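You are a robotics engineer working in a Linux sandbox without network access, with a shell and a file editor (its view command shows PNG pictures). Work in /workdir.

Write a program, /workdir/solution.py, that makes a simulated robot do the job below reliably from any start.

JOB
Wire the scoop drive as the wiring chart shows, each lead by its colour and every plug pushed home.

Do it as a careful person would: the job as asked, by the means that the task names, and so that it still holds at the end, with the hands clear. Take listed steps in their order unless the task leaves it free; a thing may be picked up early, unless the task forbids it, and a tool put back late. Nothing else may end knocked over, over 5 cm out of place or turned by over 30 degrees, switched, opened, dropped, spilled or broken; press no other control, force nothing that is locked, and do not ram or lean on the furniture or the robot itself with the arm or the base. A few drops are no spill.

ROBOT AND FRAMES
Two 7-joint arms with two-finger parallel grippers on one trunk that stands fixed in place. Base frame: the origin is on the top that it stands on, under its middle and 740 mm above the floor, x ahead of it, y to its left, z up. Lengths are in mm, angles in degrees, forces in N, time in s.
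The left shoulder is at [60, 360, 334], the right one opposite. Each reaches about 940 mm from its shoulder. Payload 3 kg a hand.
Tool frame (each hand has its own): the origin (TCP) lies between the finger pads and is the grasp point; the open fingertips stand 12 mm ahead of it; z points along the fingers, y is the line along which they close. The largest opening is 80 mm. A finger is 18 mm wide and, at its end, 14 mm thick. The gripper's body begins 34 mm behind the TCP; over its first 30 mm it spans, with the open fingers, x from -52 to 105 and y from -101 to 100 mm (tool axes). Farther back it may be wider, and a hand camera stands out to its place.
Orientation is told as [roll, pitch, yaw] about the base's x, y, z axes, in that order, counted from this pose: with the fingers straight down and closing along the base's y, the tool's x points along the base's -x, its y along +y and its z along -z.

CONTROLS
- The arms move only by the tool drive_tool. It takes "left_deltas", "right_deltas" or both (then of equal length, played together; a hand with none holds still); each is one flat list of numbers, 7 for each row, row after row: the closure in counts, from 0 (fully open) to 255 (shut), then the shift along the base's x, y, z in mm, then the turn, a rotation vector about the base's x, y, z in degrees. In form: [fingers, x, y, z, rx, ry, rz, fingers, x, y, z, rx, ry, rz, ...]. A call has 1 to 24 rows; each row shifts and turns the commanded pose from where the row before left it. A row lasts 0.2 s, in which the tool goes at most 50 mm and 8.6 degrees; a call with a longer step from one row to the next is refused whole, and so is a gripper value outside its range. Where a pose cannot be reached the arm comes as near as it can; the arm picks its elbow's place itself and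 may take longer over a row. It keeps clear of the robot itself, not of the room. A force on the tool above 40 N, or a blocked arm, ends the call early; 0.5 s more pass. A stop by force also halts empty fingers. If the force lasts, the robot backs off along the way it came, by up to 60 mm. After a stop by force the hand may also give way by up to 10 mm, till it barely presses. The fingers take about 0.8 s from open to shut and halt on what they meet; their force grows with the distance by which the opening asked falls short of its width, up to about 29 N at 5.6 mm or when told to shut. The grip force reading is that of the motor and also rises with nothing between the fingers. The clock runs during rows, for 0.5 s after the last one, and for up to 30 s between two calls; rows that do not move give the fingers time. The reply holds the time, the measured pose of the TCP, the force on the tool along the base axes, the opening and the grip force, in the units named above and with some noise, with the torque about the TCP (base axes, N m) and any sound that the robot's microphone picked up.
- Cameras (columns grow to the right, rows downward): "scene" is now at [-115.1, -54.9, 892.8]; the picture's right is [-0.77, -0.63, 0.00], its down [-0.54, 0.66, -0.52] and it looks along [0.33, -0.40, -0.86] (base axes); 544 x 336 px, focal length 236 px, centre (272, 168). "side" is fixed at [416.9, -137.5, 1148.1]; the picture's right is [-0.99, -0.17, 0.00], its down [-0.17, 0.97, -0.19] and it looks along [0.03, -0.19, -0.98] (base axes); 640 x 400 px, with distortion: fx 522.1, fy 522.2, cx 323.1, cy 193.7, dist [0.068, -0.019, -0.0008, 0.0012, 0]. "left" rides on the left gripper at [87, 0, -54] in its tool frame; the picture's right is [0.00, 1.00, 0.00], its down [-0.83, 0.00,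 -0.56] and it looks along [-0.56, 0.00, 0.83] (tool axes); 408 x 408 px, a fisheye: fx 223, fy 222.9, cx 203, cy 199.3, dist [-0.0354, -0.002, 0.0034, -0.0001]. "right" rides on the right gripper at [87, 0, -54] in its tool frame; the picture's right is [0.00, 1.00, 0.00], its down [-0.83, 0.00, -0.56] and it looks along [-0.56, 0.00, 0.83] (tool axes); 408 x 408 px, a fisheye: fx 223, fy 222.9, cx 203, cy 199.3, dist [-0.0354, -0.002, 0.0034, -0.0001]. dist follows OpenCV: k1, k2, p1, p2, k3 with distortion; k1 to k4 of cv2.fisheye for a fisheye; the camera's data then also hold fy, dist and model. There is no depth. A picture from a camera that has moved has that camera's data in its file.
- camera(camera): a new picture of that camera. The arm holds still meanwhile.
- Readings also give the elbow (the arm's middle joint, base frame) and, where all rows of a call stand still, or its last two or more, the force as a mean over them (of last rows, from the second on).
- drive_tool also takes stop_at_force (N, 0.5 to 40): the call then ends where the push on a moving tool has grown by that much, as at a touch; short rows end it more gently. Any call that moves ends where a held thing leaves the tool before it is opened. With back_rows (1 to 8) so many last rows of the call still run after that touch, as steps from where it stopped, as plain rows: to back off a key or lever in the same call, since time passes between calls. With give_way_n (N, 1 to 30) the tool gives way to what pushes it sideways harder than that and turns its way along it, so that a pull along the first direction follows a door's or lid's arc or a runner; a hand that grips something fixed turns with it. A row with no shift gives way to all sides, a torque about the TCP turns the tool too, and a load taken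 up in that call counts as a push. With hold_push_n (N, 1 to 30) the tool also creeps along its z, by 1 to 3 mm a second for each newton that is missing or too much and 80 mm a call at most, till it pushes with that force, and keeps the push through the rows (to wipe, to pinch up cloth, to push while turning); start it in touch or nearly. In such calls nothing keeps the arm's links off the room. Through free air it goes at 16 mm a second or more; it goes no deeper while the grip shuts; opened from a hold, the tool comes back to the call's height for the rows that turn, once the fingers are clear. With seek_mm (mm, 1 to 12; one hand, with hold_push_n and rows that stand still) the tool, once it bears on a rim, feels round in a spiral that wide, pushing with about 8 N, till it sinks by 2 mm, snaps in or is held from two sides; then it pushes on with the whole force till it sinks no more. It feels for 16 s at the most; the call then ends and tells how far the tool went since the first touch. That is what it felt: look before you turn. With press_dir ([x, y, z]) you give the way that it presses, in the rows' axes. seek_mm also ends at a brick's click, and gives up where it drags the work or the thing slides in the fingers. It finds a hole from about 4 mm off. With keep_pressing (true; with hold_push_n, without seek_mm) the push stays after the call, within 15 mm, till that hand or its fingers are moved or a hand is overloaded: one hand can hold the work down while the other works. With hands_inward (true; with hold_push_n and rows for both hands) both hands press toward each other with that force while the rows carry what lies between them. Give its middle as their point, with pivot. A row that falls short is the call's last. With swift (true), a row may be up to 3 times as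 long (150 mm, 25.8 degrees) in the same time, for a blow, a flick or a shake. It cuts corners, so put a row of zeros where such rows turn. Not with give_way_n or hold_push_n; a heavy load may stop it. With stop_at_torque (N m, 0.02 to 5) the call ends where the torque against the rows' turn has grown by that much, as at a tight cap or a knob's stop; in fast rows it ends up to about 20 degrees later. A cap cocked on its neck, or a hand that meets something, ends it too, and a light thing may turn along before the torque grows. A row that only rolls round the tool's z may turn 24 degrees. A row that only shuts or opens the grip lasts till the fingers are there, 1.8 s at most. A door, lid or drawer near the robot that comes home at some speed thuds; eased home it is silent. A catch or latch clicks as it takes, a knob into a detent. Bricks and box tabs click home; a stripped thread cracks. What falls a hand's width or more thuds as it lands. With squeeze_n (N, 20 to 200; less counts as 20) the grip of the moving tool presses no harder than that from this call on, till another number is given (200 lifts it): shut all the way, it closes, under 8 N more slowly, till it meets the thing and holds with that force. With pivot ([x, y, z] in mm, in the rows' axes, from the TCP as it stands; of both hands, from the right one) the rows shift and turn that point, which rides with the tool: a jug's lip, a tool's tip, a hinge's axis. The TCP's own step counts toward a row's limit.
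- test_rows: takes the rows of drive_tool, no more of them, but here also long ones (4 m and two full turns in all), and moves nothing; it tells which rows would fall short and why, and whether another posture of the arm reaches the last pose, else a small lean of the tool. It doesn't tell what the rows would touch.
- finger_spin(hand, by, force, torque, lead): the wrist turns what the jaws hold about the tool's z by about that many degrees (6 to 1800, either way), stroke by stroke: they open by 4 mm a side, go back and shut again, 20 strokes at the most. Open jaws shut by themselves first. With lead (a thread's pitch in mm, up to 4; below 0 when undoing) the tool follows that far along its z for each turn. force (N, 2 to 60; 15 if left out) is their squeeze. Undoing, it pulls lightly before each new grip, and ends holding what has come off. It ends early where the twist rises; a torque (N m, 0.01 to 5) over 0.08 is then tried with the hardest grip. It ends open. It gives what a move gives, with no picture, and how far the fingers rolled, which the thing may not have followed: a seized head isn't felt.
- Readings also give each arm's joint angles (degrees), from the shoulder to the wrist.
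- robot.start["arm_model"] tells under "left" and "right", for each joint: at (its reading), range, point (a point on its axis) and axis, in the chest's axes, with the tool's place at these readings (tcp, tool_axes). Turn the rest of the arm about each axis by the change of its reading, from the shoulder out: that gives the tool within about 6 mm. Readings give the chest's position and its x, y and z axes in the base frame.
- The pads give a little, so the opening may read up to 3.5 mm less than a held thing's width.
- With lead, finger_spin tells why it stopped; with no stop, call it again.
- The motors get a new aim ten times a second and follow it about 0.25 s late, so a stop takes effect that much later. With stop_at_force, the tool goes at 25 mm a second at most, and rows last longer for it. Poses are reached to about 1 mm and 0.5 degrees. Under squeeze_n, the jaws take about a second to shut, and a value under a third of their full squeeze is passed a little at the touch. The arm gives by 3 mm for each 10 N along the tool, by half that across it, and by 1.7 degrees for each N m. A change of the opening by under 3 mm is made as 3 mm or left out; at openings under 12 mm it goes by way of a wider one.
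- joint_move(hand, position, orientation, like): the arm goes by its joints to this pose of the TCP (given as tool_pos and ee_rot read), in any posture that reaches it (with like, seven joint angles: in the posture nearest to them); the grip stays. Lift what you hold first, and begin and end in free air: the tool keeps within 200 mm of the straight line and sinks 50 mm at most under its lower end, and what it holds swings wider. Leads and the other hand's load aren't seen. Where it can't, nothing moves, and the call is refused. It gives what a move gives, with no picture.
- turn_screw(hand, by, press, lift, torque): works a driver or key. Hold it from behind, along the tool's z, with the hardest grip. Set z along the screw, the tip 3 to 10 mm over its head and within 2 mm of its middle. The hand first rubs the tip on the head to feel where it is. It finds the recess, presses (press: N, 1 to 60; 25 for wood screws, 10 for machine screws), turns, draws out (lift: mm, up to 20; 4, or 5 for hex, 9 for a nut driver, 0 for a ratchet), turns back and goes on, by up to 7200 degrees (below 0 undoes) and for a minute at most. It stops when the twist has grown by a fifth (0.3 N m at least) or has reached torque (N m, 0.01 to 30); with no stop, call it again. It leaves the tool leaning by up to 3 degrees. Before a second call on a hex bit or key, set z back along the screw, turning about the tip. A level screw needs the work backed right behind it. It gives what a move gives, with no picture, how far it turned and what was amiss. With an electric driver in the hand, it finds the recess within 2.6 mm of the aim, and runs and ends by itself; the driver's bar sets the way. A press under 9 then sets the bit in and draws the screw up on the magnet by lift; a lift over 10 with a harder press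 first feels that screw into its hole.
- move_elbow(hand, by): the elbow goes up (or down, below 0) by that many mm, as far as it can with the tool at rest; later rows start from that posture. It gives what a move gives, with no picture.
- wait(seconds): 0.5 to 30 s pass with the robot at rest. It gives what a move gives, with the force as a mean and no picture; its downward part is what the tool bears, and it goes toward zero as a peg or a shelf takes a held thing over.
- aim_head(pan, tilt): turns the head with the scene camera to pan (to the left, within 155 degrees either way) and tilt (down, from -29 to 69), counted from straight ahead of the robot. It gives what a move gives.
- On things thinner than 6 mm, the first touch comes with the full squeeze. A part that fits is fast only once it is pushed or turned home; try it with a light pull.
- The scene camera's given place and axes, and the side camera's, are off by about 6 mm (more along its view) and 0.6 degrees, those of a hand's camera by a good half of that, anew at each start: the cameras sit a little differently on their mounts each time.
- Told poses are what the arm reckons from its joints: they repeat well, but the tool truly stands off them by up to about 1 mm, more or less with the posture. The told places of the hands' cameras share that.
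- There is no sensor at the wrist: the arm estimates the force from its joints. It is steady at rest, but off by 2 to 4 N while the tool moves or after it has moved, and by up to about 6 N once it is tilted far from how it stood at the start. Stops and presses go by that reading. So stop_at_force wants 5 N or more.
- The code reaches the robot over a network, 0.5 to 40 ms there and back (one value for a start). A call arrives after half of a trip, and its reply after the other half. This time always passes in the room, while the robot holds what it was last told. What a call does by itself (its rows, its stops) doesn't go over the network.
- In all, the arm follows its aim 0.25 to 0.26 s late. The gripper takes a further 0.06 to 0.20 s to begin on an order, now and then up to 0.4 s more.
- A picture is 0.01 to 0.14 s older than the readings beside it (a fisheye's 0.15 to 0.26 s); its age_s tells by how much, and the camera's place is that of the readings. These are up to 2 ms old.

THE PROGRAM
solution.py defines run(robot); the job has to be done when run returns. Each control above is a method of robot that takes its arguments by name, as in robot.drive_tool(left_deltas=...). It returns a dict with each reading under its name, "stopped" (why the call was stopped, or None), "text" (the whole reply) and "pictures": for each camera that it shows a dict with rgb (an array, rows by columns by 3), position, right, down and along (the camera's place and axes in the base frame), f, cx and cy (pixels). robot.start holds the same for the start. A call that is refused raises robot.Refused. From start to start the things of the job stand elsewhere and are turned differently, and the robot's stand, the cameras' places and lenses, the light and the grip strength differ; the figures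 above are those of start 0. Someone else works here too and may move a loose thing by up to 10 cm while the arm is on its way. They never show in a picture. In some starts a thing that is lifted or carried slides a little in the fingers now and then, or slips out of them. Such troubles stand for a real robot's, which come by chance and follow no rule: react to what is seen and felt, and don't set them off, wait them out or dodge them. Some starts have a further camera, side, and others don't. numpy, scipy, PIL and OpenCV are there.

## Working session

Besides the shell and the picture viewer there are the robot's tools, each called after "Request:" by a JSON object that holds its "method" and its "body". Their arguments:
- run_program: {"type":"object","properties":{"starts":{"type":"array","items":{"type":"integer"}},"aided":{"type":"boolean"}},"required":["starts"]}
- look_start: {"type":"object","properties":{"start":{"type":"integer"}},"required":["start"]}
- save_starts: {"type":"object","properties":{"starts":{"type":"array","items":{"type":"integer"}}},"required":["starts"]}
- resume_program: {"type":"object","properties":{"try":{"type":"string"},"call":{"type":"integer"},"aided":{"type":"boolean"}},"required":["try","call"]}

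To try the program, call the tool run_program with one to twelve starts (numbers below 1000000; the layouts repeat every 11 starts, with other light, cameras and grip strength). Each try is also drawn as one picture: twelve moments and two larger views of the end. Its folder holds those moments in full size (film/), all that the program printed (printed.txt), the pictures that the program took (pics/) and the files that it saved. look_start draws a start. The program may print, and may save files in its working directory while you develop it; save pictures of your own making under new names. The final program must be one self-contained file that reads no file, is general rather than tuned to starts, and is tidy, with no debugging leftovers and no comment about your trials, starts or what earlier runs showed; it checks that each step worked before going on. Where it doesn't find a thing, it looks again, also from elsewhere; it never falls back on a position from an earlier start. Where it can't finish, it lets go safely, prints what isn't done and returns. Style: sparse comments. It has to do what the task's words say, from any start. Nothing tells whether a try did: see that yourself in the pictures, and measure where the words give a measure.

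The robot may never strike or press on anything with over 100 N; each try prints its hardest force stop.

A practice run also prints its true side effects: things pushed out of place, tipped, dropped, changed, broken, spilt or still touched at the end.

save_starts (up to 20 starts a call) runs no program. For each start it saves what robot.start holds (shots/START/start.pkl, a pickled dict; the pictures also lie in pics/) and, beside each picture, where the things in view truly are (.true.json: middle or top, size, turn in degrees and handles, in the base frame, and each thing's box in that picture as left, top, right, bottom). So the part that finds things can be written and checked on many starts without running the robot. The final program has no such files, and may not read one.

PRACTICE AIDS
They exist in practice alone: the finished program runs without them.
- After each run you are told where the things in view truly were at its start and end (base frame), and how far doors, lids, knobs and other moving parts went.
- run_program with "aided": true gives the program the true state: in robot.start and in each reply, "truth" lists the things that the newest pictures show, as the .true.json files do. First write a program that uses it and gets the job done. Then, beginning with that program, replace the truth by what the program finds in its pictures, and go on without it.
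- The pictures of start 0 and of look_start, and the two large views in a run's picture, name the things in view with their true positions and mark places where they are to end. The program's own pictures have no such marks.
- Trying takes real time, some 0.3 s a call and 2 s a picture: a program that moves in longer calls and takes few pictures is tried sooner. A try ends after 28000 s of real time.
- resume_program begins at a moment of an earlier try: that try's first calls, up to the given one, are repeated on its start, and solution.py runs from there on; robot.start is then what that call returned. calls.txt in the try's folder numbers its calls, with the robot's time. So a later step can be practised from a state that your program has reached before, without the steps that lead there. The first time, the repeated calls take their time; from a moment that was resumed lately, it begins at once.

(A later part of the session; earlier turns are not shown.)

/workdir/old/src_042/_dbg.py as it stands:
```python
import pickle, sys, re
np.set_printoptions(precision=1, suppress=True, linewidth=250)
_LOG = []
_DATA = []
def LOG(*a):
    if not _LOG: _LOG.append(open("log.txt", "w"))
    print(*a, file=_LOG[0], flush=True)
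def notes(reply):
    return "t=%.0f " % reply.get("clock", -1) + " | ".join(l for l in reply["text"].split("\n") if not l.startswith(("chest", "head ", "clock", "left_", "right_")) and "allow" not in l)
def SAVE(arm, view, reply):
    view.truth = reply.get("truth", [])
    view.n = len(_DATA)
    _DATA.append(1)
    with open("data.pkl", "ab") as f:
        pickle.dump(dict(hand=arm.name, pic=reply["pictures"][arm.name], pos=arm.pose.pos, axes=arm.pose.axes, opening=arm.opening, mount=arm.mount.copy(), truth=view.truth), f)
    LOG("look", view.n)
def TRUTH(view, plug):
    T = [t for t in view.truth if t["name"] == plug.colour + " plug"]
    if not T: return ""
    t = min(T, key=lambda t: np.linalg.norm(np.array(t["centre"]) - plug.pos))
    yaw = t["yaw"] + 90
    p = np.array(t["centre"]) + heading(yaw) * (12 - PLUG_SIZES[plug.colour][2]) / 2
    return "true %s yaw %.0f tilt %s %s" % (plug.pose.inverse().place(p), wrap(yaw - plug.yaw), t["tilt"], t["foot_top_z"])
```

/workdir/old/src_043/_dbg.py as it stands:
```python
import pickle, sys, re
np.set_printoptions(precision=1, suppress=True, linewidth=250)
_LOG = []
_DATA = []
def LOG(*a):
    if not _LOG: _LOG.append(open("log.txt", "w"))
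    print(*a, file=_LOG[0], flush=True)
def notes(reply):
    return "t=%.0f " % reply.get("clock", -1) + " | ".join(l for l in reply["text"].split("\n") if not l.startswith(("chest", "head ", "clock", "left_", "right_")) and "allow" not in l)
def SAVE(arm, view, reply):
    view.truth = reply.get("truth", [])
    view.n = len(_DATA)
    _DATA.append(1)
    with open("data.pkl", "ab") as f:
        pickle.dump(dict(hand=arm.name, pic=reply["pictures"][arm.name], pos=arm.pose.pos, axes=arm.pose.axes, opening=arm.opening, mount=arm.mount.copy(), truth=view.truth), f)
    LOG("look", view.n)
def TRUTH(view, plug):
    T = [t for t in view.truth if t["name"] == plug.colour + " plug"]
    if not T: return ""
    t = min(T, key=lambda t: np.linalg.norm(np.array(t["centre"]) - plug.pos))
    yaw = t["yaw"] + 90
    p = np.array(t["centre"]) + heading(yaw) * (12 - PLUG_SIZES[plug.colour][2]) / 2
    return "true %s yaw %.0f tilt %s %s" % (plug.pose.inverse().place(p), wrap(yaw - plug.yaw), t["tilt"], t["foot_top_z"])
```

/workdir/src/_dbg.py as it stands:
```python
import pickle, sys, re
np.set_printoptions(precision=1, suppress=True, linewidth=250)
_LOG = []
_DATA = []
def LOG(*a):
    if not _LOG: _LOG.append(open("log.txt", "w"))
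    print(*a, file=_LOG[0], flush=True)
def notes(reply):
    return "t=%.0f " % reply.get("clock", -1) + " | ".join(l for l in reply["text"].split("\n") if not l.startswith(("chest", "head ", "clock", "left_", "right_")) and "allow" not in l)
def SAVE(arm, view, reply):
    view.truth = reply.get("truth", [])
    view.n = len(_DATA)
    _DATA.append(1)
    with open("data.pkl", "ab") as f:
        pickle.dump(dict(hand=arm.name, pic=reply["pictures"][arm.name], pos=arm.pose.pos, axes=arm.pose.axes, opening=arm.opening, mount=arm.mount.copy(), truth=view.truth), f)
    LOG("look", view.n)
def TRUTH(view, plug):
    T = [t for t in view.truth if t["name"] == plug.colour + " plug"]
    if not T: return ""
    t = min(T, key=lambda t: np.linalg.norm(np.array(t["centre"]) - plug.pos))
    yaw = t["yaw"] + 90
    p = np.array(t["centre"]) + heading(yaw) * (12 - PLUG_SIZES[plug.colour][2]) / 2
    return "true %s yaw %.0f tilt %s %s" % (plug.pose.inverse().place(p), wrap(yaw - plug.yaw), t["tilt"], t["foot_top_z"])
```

```bash
cd /workdir; n=$(grep -n "did not close" runs/049_start199/log.txt | head -1 | cut -d: -f1); sed -n "$((n-26)),$((n+12))p" runs/049_start199/log.txt | grep -v "^look\|^   " | sed "s/'press_dir': \[[^]]*\]//" | cut -c1-220; for r in runs/04[0-3]_*; do if grep -q "^NECK" $r/log.txt; then echo == $r; grep -B14 "^NECK" $r/log.txt | grep -v "^look\|^test" | sed "s/'press_dir': \[[^]]*\]//" | cut -c1-150 | sed -n '2,6p'; fi; done
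```

```text
MOVE insert blue (827,209,-3) right s891 via (708,156,5) v19 -> (524,164,165)
right 17 {} [ 822.9 -358.7  110.7] [0.2, -12.3, -3.5] 34.0 [-0.9, -0.3, 0.0] [ 4. 48. -4. 83.  4. 37.  2.] None t=606 
CLOSE [ 1.1 -1.3  0. ] 0 0.80 lit 4.1 
right 2 {} [ 825.  -358.5   40.5] [-0.1, -11.9, -3.4] 24.0 [-0.7, 2.2, 1.7] [ 4. 56. -4. 79.  4. 33.  2.] None t=607 
right 1 {'stop_at_force': 12} [ 824.8 -359.3   17.6] [-0.1, -11.9, -2.9] 24.0 [-0.7, -0.9, 0.7] [ 3. 59. -4. 78.  4. 31.  1.] None t=609 
right 5 {} [ 824.8 -359.1   17.6] [-0.1, -11.9, -2.9] 15.1 [-0.6, -0.9, 1.0] [ 3. 59. -4. 78.  4. 31.  1.] None t=610 
right 9 {'hold_push_n': 29.0, , 'squeeze_n': 20.0} [ 827.9 -358.9   16.1] [0.1, -12.8, -3.0] 15.4 [-8.9, -1.3, 28.3] [ 3. 60. -4. 77.  4. 30.  1.] None t=613 
right 3 {'squeeze_n': 200.0} [ 827.2 -359.    16.3] [0.1, -12.8, -3.1] 15.1 [1.1, 1.0, 8.0] [ 3. 60. -4. 78.  4. 30.  1.] None t=614 
level 2.0
free
right 4 {} [ 824.1 -359.2   40.5] [0.2, -12.1, -3.1] 15.1 [-1.7, 0.8, -1.9] [ 3. 56. -4. 80.  4. 32.  1.] None t=615 
right 8 {} [ 705.7 -305.    74.8] [-0.3, -11.9, 5.4] 15.1 [-0.3, -0.1, -0.6] [  7.  35.  -2. 114.   2.  19.  -2.] None t=618 
test [ 890.8 -162.    43.9] right hand would fall short: row 2, 3 (row 2: the arm is stretched; short by 24.0 mm and 9.0 degrees; no clear posture reaches the last pose from here)
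right 11 {} [ 615.1 -255.9  110.1] [0.4, -11.9, 89.8] 15.1 [1.3, 0.1, -2.3] [-24.  27.  32. 125.  -4.  31. -81.] None t=620 
jump right [ 615.4 -256.2  109.8] [  16.   23.   -6.  124.   26.   34. -102.] None t=622 
test [ 890.8 -162.    43.9] right hand would fall short: row 1, 2 (row 1: the arm is stretched; short by 29.0 mm and 0.0 degrees; no clear posture reaches the last pose from here)
right 2 {} [ 614.3 -245.7   75.4] [-0.3, -12.0, 90.3] 15.1 [-1.0, 0.4, -1.5] [  15.   27.   -4.  124.   28.   30. -104.] None t=623 
right 7 {} [ 615.2 -194.9   42.6] [-0.2, -13.6, 90.2] 15.1 [0.5, 0.3, -1.7] [  16.   33.    0.  120.   31.   26. -102.] None t=625 
angles (0.0, 1.5)
right 2 {} [ 615.7 -182.7   44. ] [0.3, -12.1, 90.5] 15.1 [2.0, -2.5, 0.7] [ 19.  33.  -1. 119.  28.  27. -98.] None t=626 
right 10 {'hold_push_n': 8.0, , 'seek_mm': 4} [ 614.4 -169.8   44.2] [0.0, -11.1, 89.6] 15.1 [-0.6, -2.2, -0.9] [ 20.  34.  -2. 119.  27.  26. -95.] stopped in row 10 (right hand): it sank and bears again, or is held fro
PUSH 8.0 4 4.1 t=634 the right tool went since the first touch: [-0.7, 4.6, 0.4] | stopped in row 10 (right hand): it sank an
right 4 {} [ 614.4 -169.8   44.2] [0.0, -11.1, 89.6] 28.1 [-1.8, -1.5, -0.9] [ 20.  34.  -2. 119.  27.  26. -95.] None t=635 
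right 6 {} [ 613.2 -192.    41.3] [-18.1, -9.4, 93.3] 28.1 [0.0, -0.8, -1.6] [  12.   34.   10.  129.   34.   -3. -107.] None t=637 
right 5 {} [ 612.  -191.8   41. ] [-17.5, -9.4, 93.2] 16.6 [0.9, -1.9, -0.4] [  12.   33.    9.  129.   34.   -2. -107.] None t=639 
SETBACK the fingers did not close on the plug [ 612.  -191.8   41. ] 16.6 [  12.   33.    9.  129.   34.   -2. -107.]
right 3 {} [ 612.7 -191.3   40.8] [-18.2, -9.7, 93.3] 25.6 [-0.7, -1.1, -2.0] [  11.   34.   10.  129.   34.   -3. -108.] None t=640 
right 2 {} [ 612.6 -191.2  110.4] [-18.2, -9.6, 93.3] 25.6 [0.2, 0.4, -1.1] [  18.   22.    2.  133.   30.    5. -102.] None t=641 
right 7 {} [ 740.5 -319.2  240. ] [4.9, 10.3, 90.9] 0.0 [-1.9, -1.1, -0.5] [ 24.  34. -24.  86.   3.  68. -88.] None t=643 
jump right [ 740.4 -319.2  240.5] [  5.  32.   2.  86. -11.  68. -80.] None t=645 
right 9 {} [ 430.  -320.   239.6] [10.1, 9.9, 91.7] 0.0 [-1.2, -0.5, -0.4] [  6. -16.   4. 150.  -8.  59. -76.] None t=647 
MOVE relocate blue (267,182,169) rightC s615 via (301,168,166) v-47 None
right 15 {} [ 324.7 -343.8  109. ] [0.0, -12.1, 169.0] 34.0 [0.1, -0.4, -0.2] [  21.  -14.  -21.  172.   -5.   32. -164.] None t=652 
CLOSE [0. 0. 0.] 0 0.98 lit 0.4 
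== runs/040_start122
right 6 {} [ 614.8 -193.2   43.2] [0.1, -13.5, 90.3] 15.2 [-0.1, -1.8, 1.6] [  8.  33.   8. 121.  22.  25. -96.] None t=633 
angles (0.0, 1.5)
right 2 {} [ 614.4 -180.4   44.3] [-0.2, -11.8, 90.2] 15.2 [-0.3, -2.5, 1.2] [ 11.  33.   6. 120.  20.  24. -92.] None t=634 
right 10 {'hold_push_n': 8.0, , 'seek_mm': 4} [ 613.4 -172.3   45. ] [-0.4, -11.4, 89.0] 15.2 [1.0, -1.8, 1.1] [ 12.  33.   6. 120.  19.  24. -89.] st
PUSH 8.0 4 8.0 t=639 the right tool went since the first touch: [-0.9, 4.1, 0.2] | stopped in row 10 (right hand): it sank an
== runs/041_start133
right 7 {} [ 614.8 -196.4   43.8] [0.0, -13.5, 90.2] 15.1 [0.1, 0.4, -0.7] [  16.   33.    0.  120.   30.   26. -102.] None t=646 stops so far: 1, the
angles (0.0, 1.5)
right 2 {} [ 616.6 -182.5   45.6] [0.1, -12.0, 89.7] 15.1 [0.0, 0.7, -0.6] [ 19.  33.  -1. 120.  28.  27. -98.] None t=647 stops so far: 1, the hardes
right 10 {'hold_push_n': 8.0, , 'seek_mm': 4} [ 615.1 -172.2   46.1] [0.5, -11.2, 89.7] 15.0 [-0.6, -2.1, 0.1] [ 20.  33.  -2. 119.  27.  27. -95.] st
PUSH 8.0 4 5.6 t=650 the right tool went since the first touch: [-0.5, 6.8, 1.0] | stops so far: 1, the hardest at 40 N | sto
== runs/041_start144
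right 6 {} [ 615.9 -195.9   43.8] [-0.2, -13.4, 90.4] 14.8 [-1.0, 0.5, 1.5] [ -2.  34.  16. 122.  10.  23. -88.] None t=1109 
angles (0.0, 1.5)
right 2 {} [ 616.2 -182.5   45.8] [0.3, -12.1, 89.8] 14.8 [-1.7, 0.2, 1.2] [  1.  34.  15. 121.   9.  24. -85.] None t=1110 
right 10 {'hold_push_n': 8.0, , 'seek_mm': 4} [ 615.  -170.9   45.9] [-0.1, -11.1, 89.7] 14.8 [0.2, 0.5, 1.2] [  4.  34.  14. 120.   8.  24. -82.] sto
PUSH 8.0 4 4.8 t=1115 the right tool went since the first touch: [-0.5, 4.0, 0.4] | stopped in row 10 (right hand): it sank a
== runs/042_start155
right 6 {} [ 613.8 -195.5   44.3] [-0.1, -13.7, 89.9] 15.1 [0.2, -0.8, 0.7] [  1.  33.  14. 122.  14.  23. -91.] None t=634 
angles (0.0, 1.5)
right 2 {} [ 614.9 -182.2   46.9] [-0.2, -11.9, 89.8] 15.1 [-0.9, -0.7, -1.5] [  4.  33.  12. 121.  12.  24. -87.] None t=635 
right 10 {'hold_push_n': 8.0, , 'seek_mm': 4} [ 614.  -173.5   47.4] [0.3, -11.0, 88.8] 15.1 [2.4, 1.3, -0.7] [  6.  33.  11. 120.  11.  24. -84.] sto
PUSH 8.0 4 7.6 t=643 the right tool went since the first touch: [-0.6, 5.7, 0.5] | stopped in row 10 (right hand): it sank an
== runs/042_start166
right 6 {} [ 615.2 -195.1   43.3] [-0.1, -13.7, 90.1] 15.2 [1.7, 0.5, -0.2] [  16.   33.    0.  120.   31.   26. -102.] None t=734 
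angles (0.0, 1.5)
right 2 {} [ 615.1 -182.4   44.8] [-0.1, -11.9, 90.0] 15.2 [0.4, -0.2, 0.5] [ 19.  33.  -2. 120.  28.  26. -98.] None t=735 
right 10 {'hold_push_n': 8.0, , 'seek_mm': 4} [ 614.6 -171.6   45.7] [0.3, -10.6, 89.3] 15.2 [1.4, -2.0, 0.8] [ 21.  33.  -2. 119.  26.  27. -94.] sto
PUSH 8.0 4 5.7 t=740 the right tool went since the first touch: [-0.5, 4.2, 0.7] | stopped in row 10 (right hand): it sank an
== runs/042_start177
right 6 {} [ 615.8 -194.3   42.7] [0.3, -13.6, 90.3] 15.2 [-0.9, 1.3, -0.3] [  3.  34.  12. 121.  16.  24. -92.] None t=649 
angles (0.0, 1.5)
right 2 {} [ 616.5 -180.1   44. ] [-0.3, -11.8, 90.2] 15.2 [0.2, 1.2, 0.9] [  8.  34.   9. 120.  16.  24. -89.] None t=650 
right 10 {'hold_push_n': 8.0, , 'seek_mm': 4} [ 614.8 -172.    44.9] [0.3, -11.6, 90.2] 15.2 [-1.0, 0.4, -0.8] [  9.  34.   9. 120.  15.  25. -88.] st
PUSH 8.0 4 7.3 t=653 the right tool went since the first touch: [-1.5, 7.6, 1.1] | stopped in row 10 (right hand): it sank an
== runs/043_start188
right 6 {} [ 617.  -195.5   42.7] [0.0, -13.2, 90.2] 15.0 [1.3, -0.9, -0.8] [  3.  34.  12. 121.  15.  24. -91.] None t=621 
angles (0.0, 1.5)
right 2 {} [ 616.5 -182.5   43.5] [0.1, -12.0, 90.2] 15.0 [0.7, -0.8, -0.9] [  5.  34.  11. 120.  14.  24. -88.] None t=622 
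right 10 {'hold_push_n': 8.0, , 'seek_mm': 4} [ 614.7 -173.8   45.3] [-0.1, -11.2, 89.4] 15.0 [3.0, -1.7, -0.9] [  7.  34.  10. 120.  13.  24. -85.] s
PUSH 8.0 4 7.6 t=631 the right tool went since the first touch: [-0.7, 4.9, 0.5] | stopped in row 10 (right hand): it sank an
```

```bash
cd /workdir; ./lg.sh runs/049_start169 runs/049_start173 runs/049_start194 | cut -c1-150; for s in 169; do n=$(grep -n "did not click" runs/049_start$s/log.txt | head -1 | cut -d: -f1); sed -n "$((n-27)),$((n+3))p" runs/049_start$s/log.txt | grep -v "^look\|^   \|^test" | sed "s/'press_dir': \[[^]]*\]//" | cut -c1-200; done
```

```text
== runs/049_start169
relocate green (464,171,170) s517 via (360,144,167) v-0 |c 0.74 L3.9
rake red (312,82,-4) s254 via (312,120,0) v-35
relocate red (303,122,-21) rightR s254 via (612,228,343) v-16 |c 0.67 L0.8
insert red (314,136,163) leftR s142 via (312,192,163) v46 -> (362,178,-6) |c 0.72 L1.3 |p9.8 NO |p10.0 NO
SETBACK the plug did not click home [140.7 -180.2 43. ] 21.6 [59. 34. 22. 120. -20. 38. 6.]
relocate red (348,231,-23) rightR s254 via (612,240,339) v-30 |c 0.64 L8.2
insert red (317,147,165) leftR s142 via (312,192,165) v27 -> (361,182,-7) |c 0.69 L1.7 |p1.5+
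insert red (344,235,-21) leftR s254 via (344,235,-21) v23 |c 0.67 L6.7 |p-5.2+
rake orange (453,80,-7) s416 via (453,120,0) v-31
relocate orange (440,123,-25) s416 via (876,204,-12) v-10 |c 0.76 L1.1
insert orange (574,135,169) s319 via (372,204,169) v35 -> (540,175,-5) |c 0.68 L0.2 |p6.5 NO |p1.0+
rake orange (555,196,-21) s416 via (555,156,0) v-1
relocate orange (551,153,3) s416 via (540,192,-9) v-12 |c 0.76 L25.2
insert orange (536,193,-11) s416 via (536,193,-11) v49 |c 0.76 L1.2 |p1.8+
rake black (526,65,-177) s466 via (526,120,0) v-29
insert black (535,125,-160) s466 via (372,204,196) v-3 -> (708,103,20) |c 0.84 L4.0 |p2.7+
rake black (748,79,27) s664 via (748,120,0) v8
insert black (758,116,5) s664 via (758,116,5) v39 |c 0.91 L1.8 |p-2.0+
insert green (701,222,-20) s730 via (816,240,-17) v32 -> (474,136,169) |c 0.77 L3.3 |p2.3 NO
SETBACK the fingers did not close on the plug [730.3 -172.8 42.5] 0.0 [-14. 54. 32. 93. -15. 37. -73.]
rake green (744,35,69) s730 via (744,120,0) v-16
SETBACK the arm fell short [746.5 -239. 19.3] 10.1 [9. 51. -0. 90. 16. 38. -94.]
insert green (748,115,61) s730 via (748,115,61) v47 -> (446,151,170) |c 0.73 L5.7 |p-1.1+
insert green (443,160,169) s517 via (443,160,169) v8 |c 0.61 L16.9 |rim |p3.5+
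insert blue (658,127,12) s842 via (840,120,12) v7 -> (479,190,171) |c 0.62 L17.2 |rim |p-1.7+
INSPECT True [1:-1 1:0 1:0 1:0 1:1 1:0 0:-101 0:-101 0:-101 1:0]
insert blue (488,209,-179) s567 via (488,209,181) v29 |c 0.76 L2.4 |p2.6+
relocate green (627,104,172) rightC s517 via (480,132,175) v-28 |c 0.96 L24.6
insert green (482,127,169) s517 via (482,127,169) v37 -> (795,187,1) |c 0.75 L3.8 |rim |p3.3+
relocate green (751,28,65) rightC s730 via (804,180,4) v-26 |c 0.90 L25.6
insert green (789,185,-1) s730 via (789,185,-1) v35 |c 0.78 L5.5 |p-1.4+
INSPECT False [1:-1 1:0 1:1 1:1 1:0 1:0 1:0 1:-1 1:0 1:0]
END [] t=1026 stops so far: 4, the hardest at 40 N
== runs/049_start173
rake red (323,46,-1) s252 via (323,156,0) v-47
relocate orange (377,175,-4) rightR s414 via (781,192,350) v-8 |c 0.59 L7.3
insert orange (474,143,172) s317 via (456,120,168) v27 -> (543,150,3) |c 0.55 L8.5 |p4.3 NO |p-0.9+
relocate orange (541,183,-11) rightC s414 via (481,240,-33) v-49 |c 0.98 L37.2
SETBACK something is in the fingers way [482.4 -321.1 33. ] 20.0 [22. 23. -22. 153. -36. -7. 57.]
relocate orange (540,184,-17) rightRC s414 via (481,240,327) v-59 |c 0.99 L41.9
SETBACK something is in the fingers way [488.2 -318.4 36.7] 20.0 [-3. 21. 7. 142. 3. 28. -162.]
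insert black (520,109,-179) s464 via (373,240,181) v22 -> (708,138,9) |c 0.80 L2.4 |p-0.3+
insert black (729,143,21) s662 via (729,143,21) v28 |c 0.92 L3.1 |p1.4+
relocate red (512,158,-42) rightC s252 via (781,192,-14) v-48 |c 0.87 L22.6
rake orange (535,184,-15) s414 via (535,156,0) v-8
SETBACK something is in the fingers way [535. -362.8 31.5] 10.0 [-4. 25. 4. 139. 28. 19. -117.]
rake orange (535,184,-12) s414 via (536,156,0) v-47
SETBACK something is in the fingers way [535.6 -361.6 31.8] 10.0 [5. 25. -4. 138. 36. 21. -122.]
relocate orange (535,184,-12) rightC s414 via (517,156,-3) v-67 |c 0.96 L44.9
insert orange (526,162,5) s414 via (526,162,5) v79 |c 0.75 L1.9
SETBACK something is in the fingers way [522.3 -313.4 34.7] 21.1 [9. 24. -1. 148. 10. -4. -6.]
relocate red (480,107,163) rightF s141 via (312,144,176) v-25 |c 0.65 L3.0 |rim
relocate red (626,176,-7) s252 via (612,120,5) v-24 |c 0.74 L0.7
insert red (300,148,179) leftR s141 via (300,148,179) v48 -> (368,125,11) |c 0.68 L0.6 |p0.0+
rake red (394,82,17) s252 via (395,120,0) v7
insert red (400,116,-2) leftR s252 via (400,116,-2) v32 |c 0.67 L7.1 |p2.8+
relocate green (889,245,-7) rightF s728 via (877,168,5) v-9 |c 0.76 L0.6
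insert green (511,198,171) s515 via (516,132,171) v39 -> (798,159,8) |c 0.69 L2.5 |p0.5+
insert green (796,183,-2) s728 via (796,183,-2) v29 |c 0.77 L1.3 |p1.4+
insert blue (700,237,-2) s840 via (781,228,-2) v28 -> (478,196,172) |c 0.80 L1.9 |p1.7+
insert blue (487,217,-176) s564 via (487,217,184) v29 |c 0.72 L2.3 |p0.2+
insert orange (527,164,-1) s414 via (527,164,-1) v50 |c 0.75 L0.2 |p2.1+
INSPECT False [1:0 1:0 1:1 1:0 1:0 1:0 1:0 1:0 1:0 1:0]
END [] t=843 
== runs/049_start194
relocate black (443,111,176) s466 via (420,168,185) v7 |c 0.88 L3.7
relocate red (510,269,-4) s252 via (624,120,17) v-28 |c 0.78 L15.9
insert red (322,215,-165) leftR s140 via (322,215,195) v36 -> (366,142,6) |c 0.72 L4.4 |p2.8+ |p3.0 NO
insert red (373,165,8) leftR s252 via (373,165,8) v23 |c 0.69 L6.9 |p0.5+
rake green (471,39,177) s516 via (471,120,0) v-69
relocate orange (479,146,-19) rightC s416 via (852,204,-12) v-44 |c 0.99 L32.0
insert orange (548,171,178) s318 via (492,120,167) v23 -> (544,150,3) |c 0.71 L11.0 |p-0.2+
insert orange (502,235,-21) s416 via (502,235,-21) v29 |c 0.76 L1.4 |p1.2+
insert black (433,179,171) s466 via (408,180,171) v38 -> (744,138,13) |c 0.92 L1.7 |p2.2+
insert black (740,151,9) s663 via (740,151,9) v29 |c 0.93 L2.2 |p-0.4+
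rake green (882,43,-15) s729 via (883,144,0) v-40
relocate green (888,150,-36) rightF s729 via (852,204,-11) v-32 |c 0.78 L4.4
insert green (857,210,-56) s729 via (852,180,-7) v27 -> (509,144,176) |c 0.80 L2.9 |p0.3+
relocate green (570,146,-118) rightRC s516 via (468,144,170) v-28 |c 0.98 L18.8
relocate green (474,177,-109) rightR s516 via (456,156,172) v6 |c 0.76 L3.4
rake green (445,157,-147) s516 via (445,132,0) v7
relocate green (442,129,-142) rightR s516 via (468,168,177) v4 |c 0.68 L6.1 |rim
relocate green (459,174,-123) rightR s516 via (444,144,168) v6 |c 0.76 L2.8
relocate green (445,137,-134) rightR s516 via (468,180,180) v2 |c 0.73 L9.4
insert blue (754,267,3) s842 via (754,267,3) v23 -> (487,221,177) |c 0.79 L2.3 |p1.2+
insert blue (503,254,-169) s566 via (503,254,191) v29 |c 0.78 L1.2 |p2.2+
relocate green (470,187,-116) rightR s516 via (444,168,174) v6 |c 0.79 L3.0
relocate green (449,164,-130) rightR s516 via (468,192,183) v5 |c 0.74 L3.2
relocate green (467,199,-118) rightR s516 via (444,180,177) v6 |c 0.78 L3.2
relocate green (453,177,-130) rightR s516 via (444,144,168) v3 |c 0.78 L8.4
insert green (438,145,-161) s516 via (438,145,199) v125 |c 0.70 L5.1 |rim |p1.6+
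INSPECT False [1:-1 1:0 1:0 1:0 1:1 1:0 1:0 1:1 1:0 1:1]
END [] t=938 
CLOSE [ 0.1 -0.4  0. ] -1 0.72 lit 1.3 
left 2 {} [ 316.7 -288.3   39.6] [-0.2, 8.1, -17.6] 20.9 [-0.1, 0.2, -0.4] [60. 52.  9. 84. -1. 50. 49.] None t=169 
left 1 {'stop_at_force': 12} [ 315.3 -286.8   17.7] [-0.2, 8.0, -17.7] 20.9 [-1.0, 0.2, 0.2] [60. 54.  8. 83. -1. 48. 49.] None t=170 
left 5 {} [ 315.4 -287.1   18. ] [0.1, 7.6, -17.6] 12.2 [0.1, -0.2, 0.3] [61. 54.  8. 83. -1. 48. 49.] None t=172 
left 9 {'hold_push_n': 29.0, , 'squeeze_n': 20.0} [ 316.9 -288.3   13.2] [0.0, 7.6, -17.7] 12.6 [0.0, 0.1, 0.5] [61. 55.  8. 83. -1. 48. 49.] stopped in row 4 (left hand): the force on the tool passed
left 3 {'squeeze_n': 200.0} [ 317.3 -288.7   24.9] [0.0, 7.6, -17.7] 12.6 [0.4, -0.7, 0.1] [61. 54.  8. 83. -1. 49. 49.] None t=174 stops so far: 1, the hardest at 40 N
level 4.4
free
left 4 {} [ 316.8 -288.4   55.5] [0.0, 7.6, -17.7] 12.6 [0.0, -0.8, -0.9] [60. 50.  8. 84. -1. 51. 49.] None t=176 stops so far: 1, the hardest at 40 N
left 4 {} [ 314.8 -342.9   74.4] [0.0, 8.0, -16.6] 12.6 [-0.7, -0.5, 0.1] [63. 58.  8. 65. -1. 62. 52.] None t=177 stops so far: 1, the hardest at 40 N
left 19 {} [ 142.6 -190.    59.3] [-0.2, 10.4, -90.4] 12.6 [0.6, 0.2, 0.6] [ 60.  34.  22. 116. -20.  44.   5.] None t=181 stops so far: 1, the hardest at 40 N
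left 3 {} [ 142.5 -190.6   38.7] [-0.2, 10.3, -89.9] 12.6 [-0.6, -0.2, 0.1] [ 61.  36.  21. 116. -21.  42.   6.] None t=182 stops so far: 1, the hardest at 40 N
angles [0.0, 2.5]
left 1 {} [ 142.3 -179.3   40.1] [0.1, 10.7, -89.8] 12.6 [-1.0, 0.1, -1.4] [ 61.  35.  21. 118. -21.  42.   6.] None t=183 stops so far: 1, the hardest at 40 N
left 10 {'hold_push_n': 26.0, , 'seek_mm': 4} [ 139.  -176.    42.8] [-0.2, 9.0, -91.9] 12.6 [1.2, -2.0, -0.7] [ 60.  34.  21. 120. -22.  39.   5.] stopped in row 10 (left hand): it sank and bears aga
PUSH 26.0 4 9.8 t=191 the left tool went since the first touch: [-1.3, 0.2, 1.1] | stops so far: 1, the hardest at 40 N | stop
left 1 {} [ 139.1 -179.4   42.5] [-0.3, 9.2, -91.8] 12.6 [-0.2, 0.3, 0.3] [ 60.  34.  21. 119. -21.  40.   5.] None t=192 stops so far: 1, the hardest at 40 N
left 1 {} [ 138.7 -180.2   42.7] [-0.3, 9.2, -91.8] 12.6 [0.0, 0.2, -0.4] [ 60.  34.  21. 119. -21.  40.   5.] None t=193 stops so far: 1, the hardest at 40 N
left 1 {} [ 142.7 -179.1   39. ] [0.4, 10.4, -90.2] 12.6 [-1.9, -0.7, -1.1] [ 61.  35.  20. 118. -22.  41.   6.] None t=193 stops so far: 1, the hardest at 40 N
left 10 {'hold_push_n': 26.0, , 'seek_mm': 8} [ 140.6 -176.1   43.4] [-0.9, 8.1, -89.3] 12.6 [-1.5, -2.7, -0.9] [ 59.  33.  22. 121. -20.  38.   6.] stopped in row 10 (left hand): it sank and bears ag
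PUSH 26.0 8 10.0 t=203 the left tool went since the first touch: [-1.7, 2.0, 3.6] | stops so far: 1, the hardest at 40 N | stop
left 1 {} [ 140.5 -178.6   43.1] [-0.9, 8.3, -89.3] 12.6 [-0.1, 0.4, -0.3] [ 59.  34.  22. 120. -20.  38.   6.] None t=204 stops so far: 1, the hardest at 40 N
left 1 {} [ 140.8 -180.3   43. ] [-0.9, 8.3, -89.3] 12.6 [-1.0, 0.5, -0.1] [ 59.  34.  22. 120. -20.  38.   6.] None t=204 stops so far: 1, the hardest at 40 N
left 3 {} [ 140.7 -180.2   43. ] [-0.9, 8.3, -89.3] 21.6 [-1.0, 0.4, 0.0] [ 59.  34.  22. 120. -20.  38.   6.] None t=206 stops so far: 1, the hardest at 40 N
SETBACK the plug did not click home [ 140.7 -180.2   43. ] 21.6 [ 59.  34.  22. 120. -20.  38.   6.]
left 3 {} [ 140.7 -180.2   42.9] [-0.9, 8.3, -89.3] 30.6 [-1.0, 0.4, 0.0] [ 59.  34.  22. 120. -20.  38.   6.] None t=207 stops so far: 1, the hardest at 40 N
left 2 {} [ 140.9 -180.4  109.9] [-0.9, 8.2, -89.3] 30.6 [0.1, -1.2, 0.1] [ 56.  25.  25. 121. -16.  45.   3.] None t=208 stops so far: 1, the hardest at 40 N
left 19 {} [450.1 149.8 480.3] [0.1, 0.1, 0.4] 30.6 [-0.5, -0.7, 0.2] [ 24. -21.   4. 119.   1.  82.  28.] None t=212 stops so far: 1, the hardest at 40 N
```

```bash
cd /workdir; wc -l src/*.py 2>/dev/null || wc -l *.py; cat build.sh; cat tidy.sh
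```

```text
   23 src/_dbg.py
  186 src/a_cam.py
  173 src/b_row.py
  218 src/c_plug.py
  118 src/d_arm.py
  389 src/e_plan.py
  545 src/f_job.py
 1652 total
#!/bin/bash
# usage: build.sh [extra]  -> solution.py with debug hooks
cd /workdir
cat src/[a-z]_*.py src/_dbg.py $1 > solution.py
python -m py_compile solution.py
#!/bin/bash
# the final program: sources without the logging lines
cd /workdir
cat src/[a-z]_*.py | grep -v -E '^\s*(LOG|SAVE)\(' > final.py
python - <<'P'
import ast,re,builtins
s=open('/workdir/final.py').read()
t=ast.parse(s)
names=[n.id for n in ast.walk(t) if isinstance(n,ast.Name) and isinstance(n.ctx,ast.Load)]+[n.attr for n in ast.walk(t) if isinstance(n,ast.Attribute) and isinstance(n.ctx,ast.Load)]
used=set(names)
for n in ast.walk(t):
    if isinstance(n,(ast.FunctionDef,ast.ClassDef)) and n.name not in used and not n.name.startswith('__'): print('unused def',n.name)
    if isinstance(n,ast.Name) and isinstance(n.ctx,ast.Store) and n.id not in used and n.id!='_': print('unused name',n.id,n.lineno)
    if isinstance(n,ast.Attribute) and isinstance(n.ctx,ast.Store) and n.attr not in used: print('unused attr',n.attr,n.lineno)
    if isinstance(n,ast.alias) and (n.asname or n.name) not in used: print('unused import',n.name)
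for f in ast.walk(t):
    if isinstance(f,ast.FunctionDef):
        loads={n.id for n in ast.walk(f) if isinstance(n,ast.Name) and isinstance(n.ctx,ast.Load)}
        for n in ast.walk(f):
            if isinstance(n,ast.Name) and isinstance(n.ctx,ast.Store) and n.id not in loads and n.id!='_': print('unused local',f.name,n.id)
            if isinstance(n,ast.arg) and n.arg not in loads and n.arg!='self': print('unused arg',f.name,n.arg)
print(len(s.split('\n')),'lines; long:',[i+1 for i,l in enumerate(s.split('\n')) if len(l)>120], re.findall('LOG|SAVE|TRUTH|DEBUG|notes',s))
P
```

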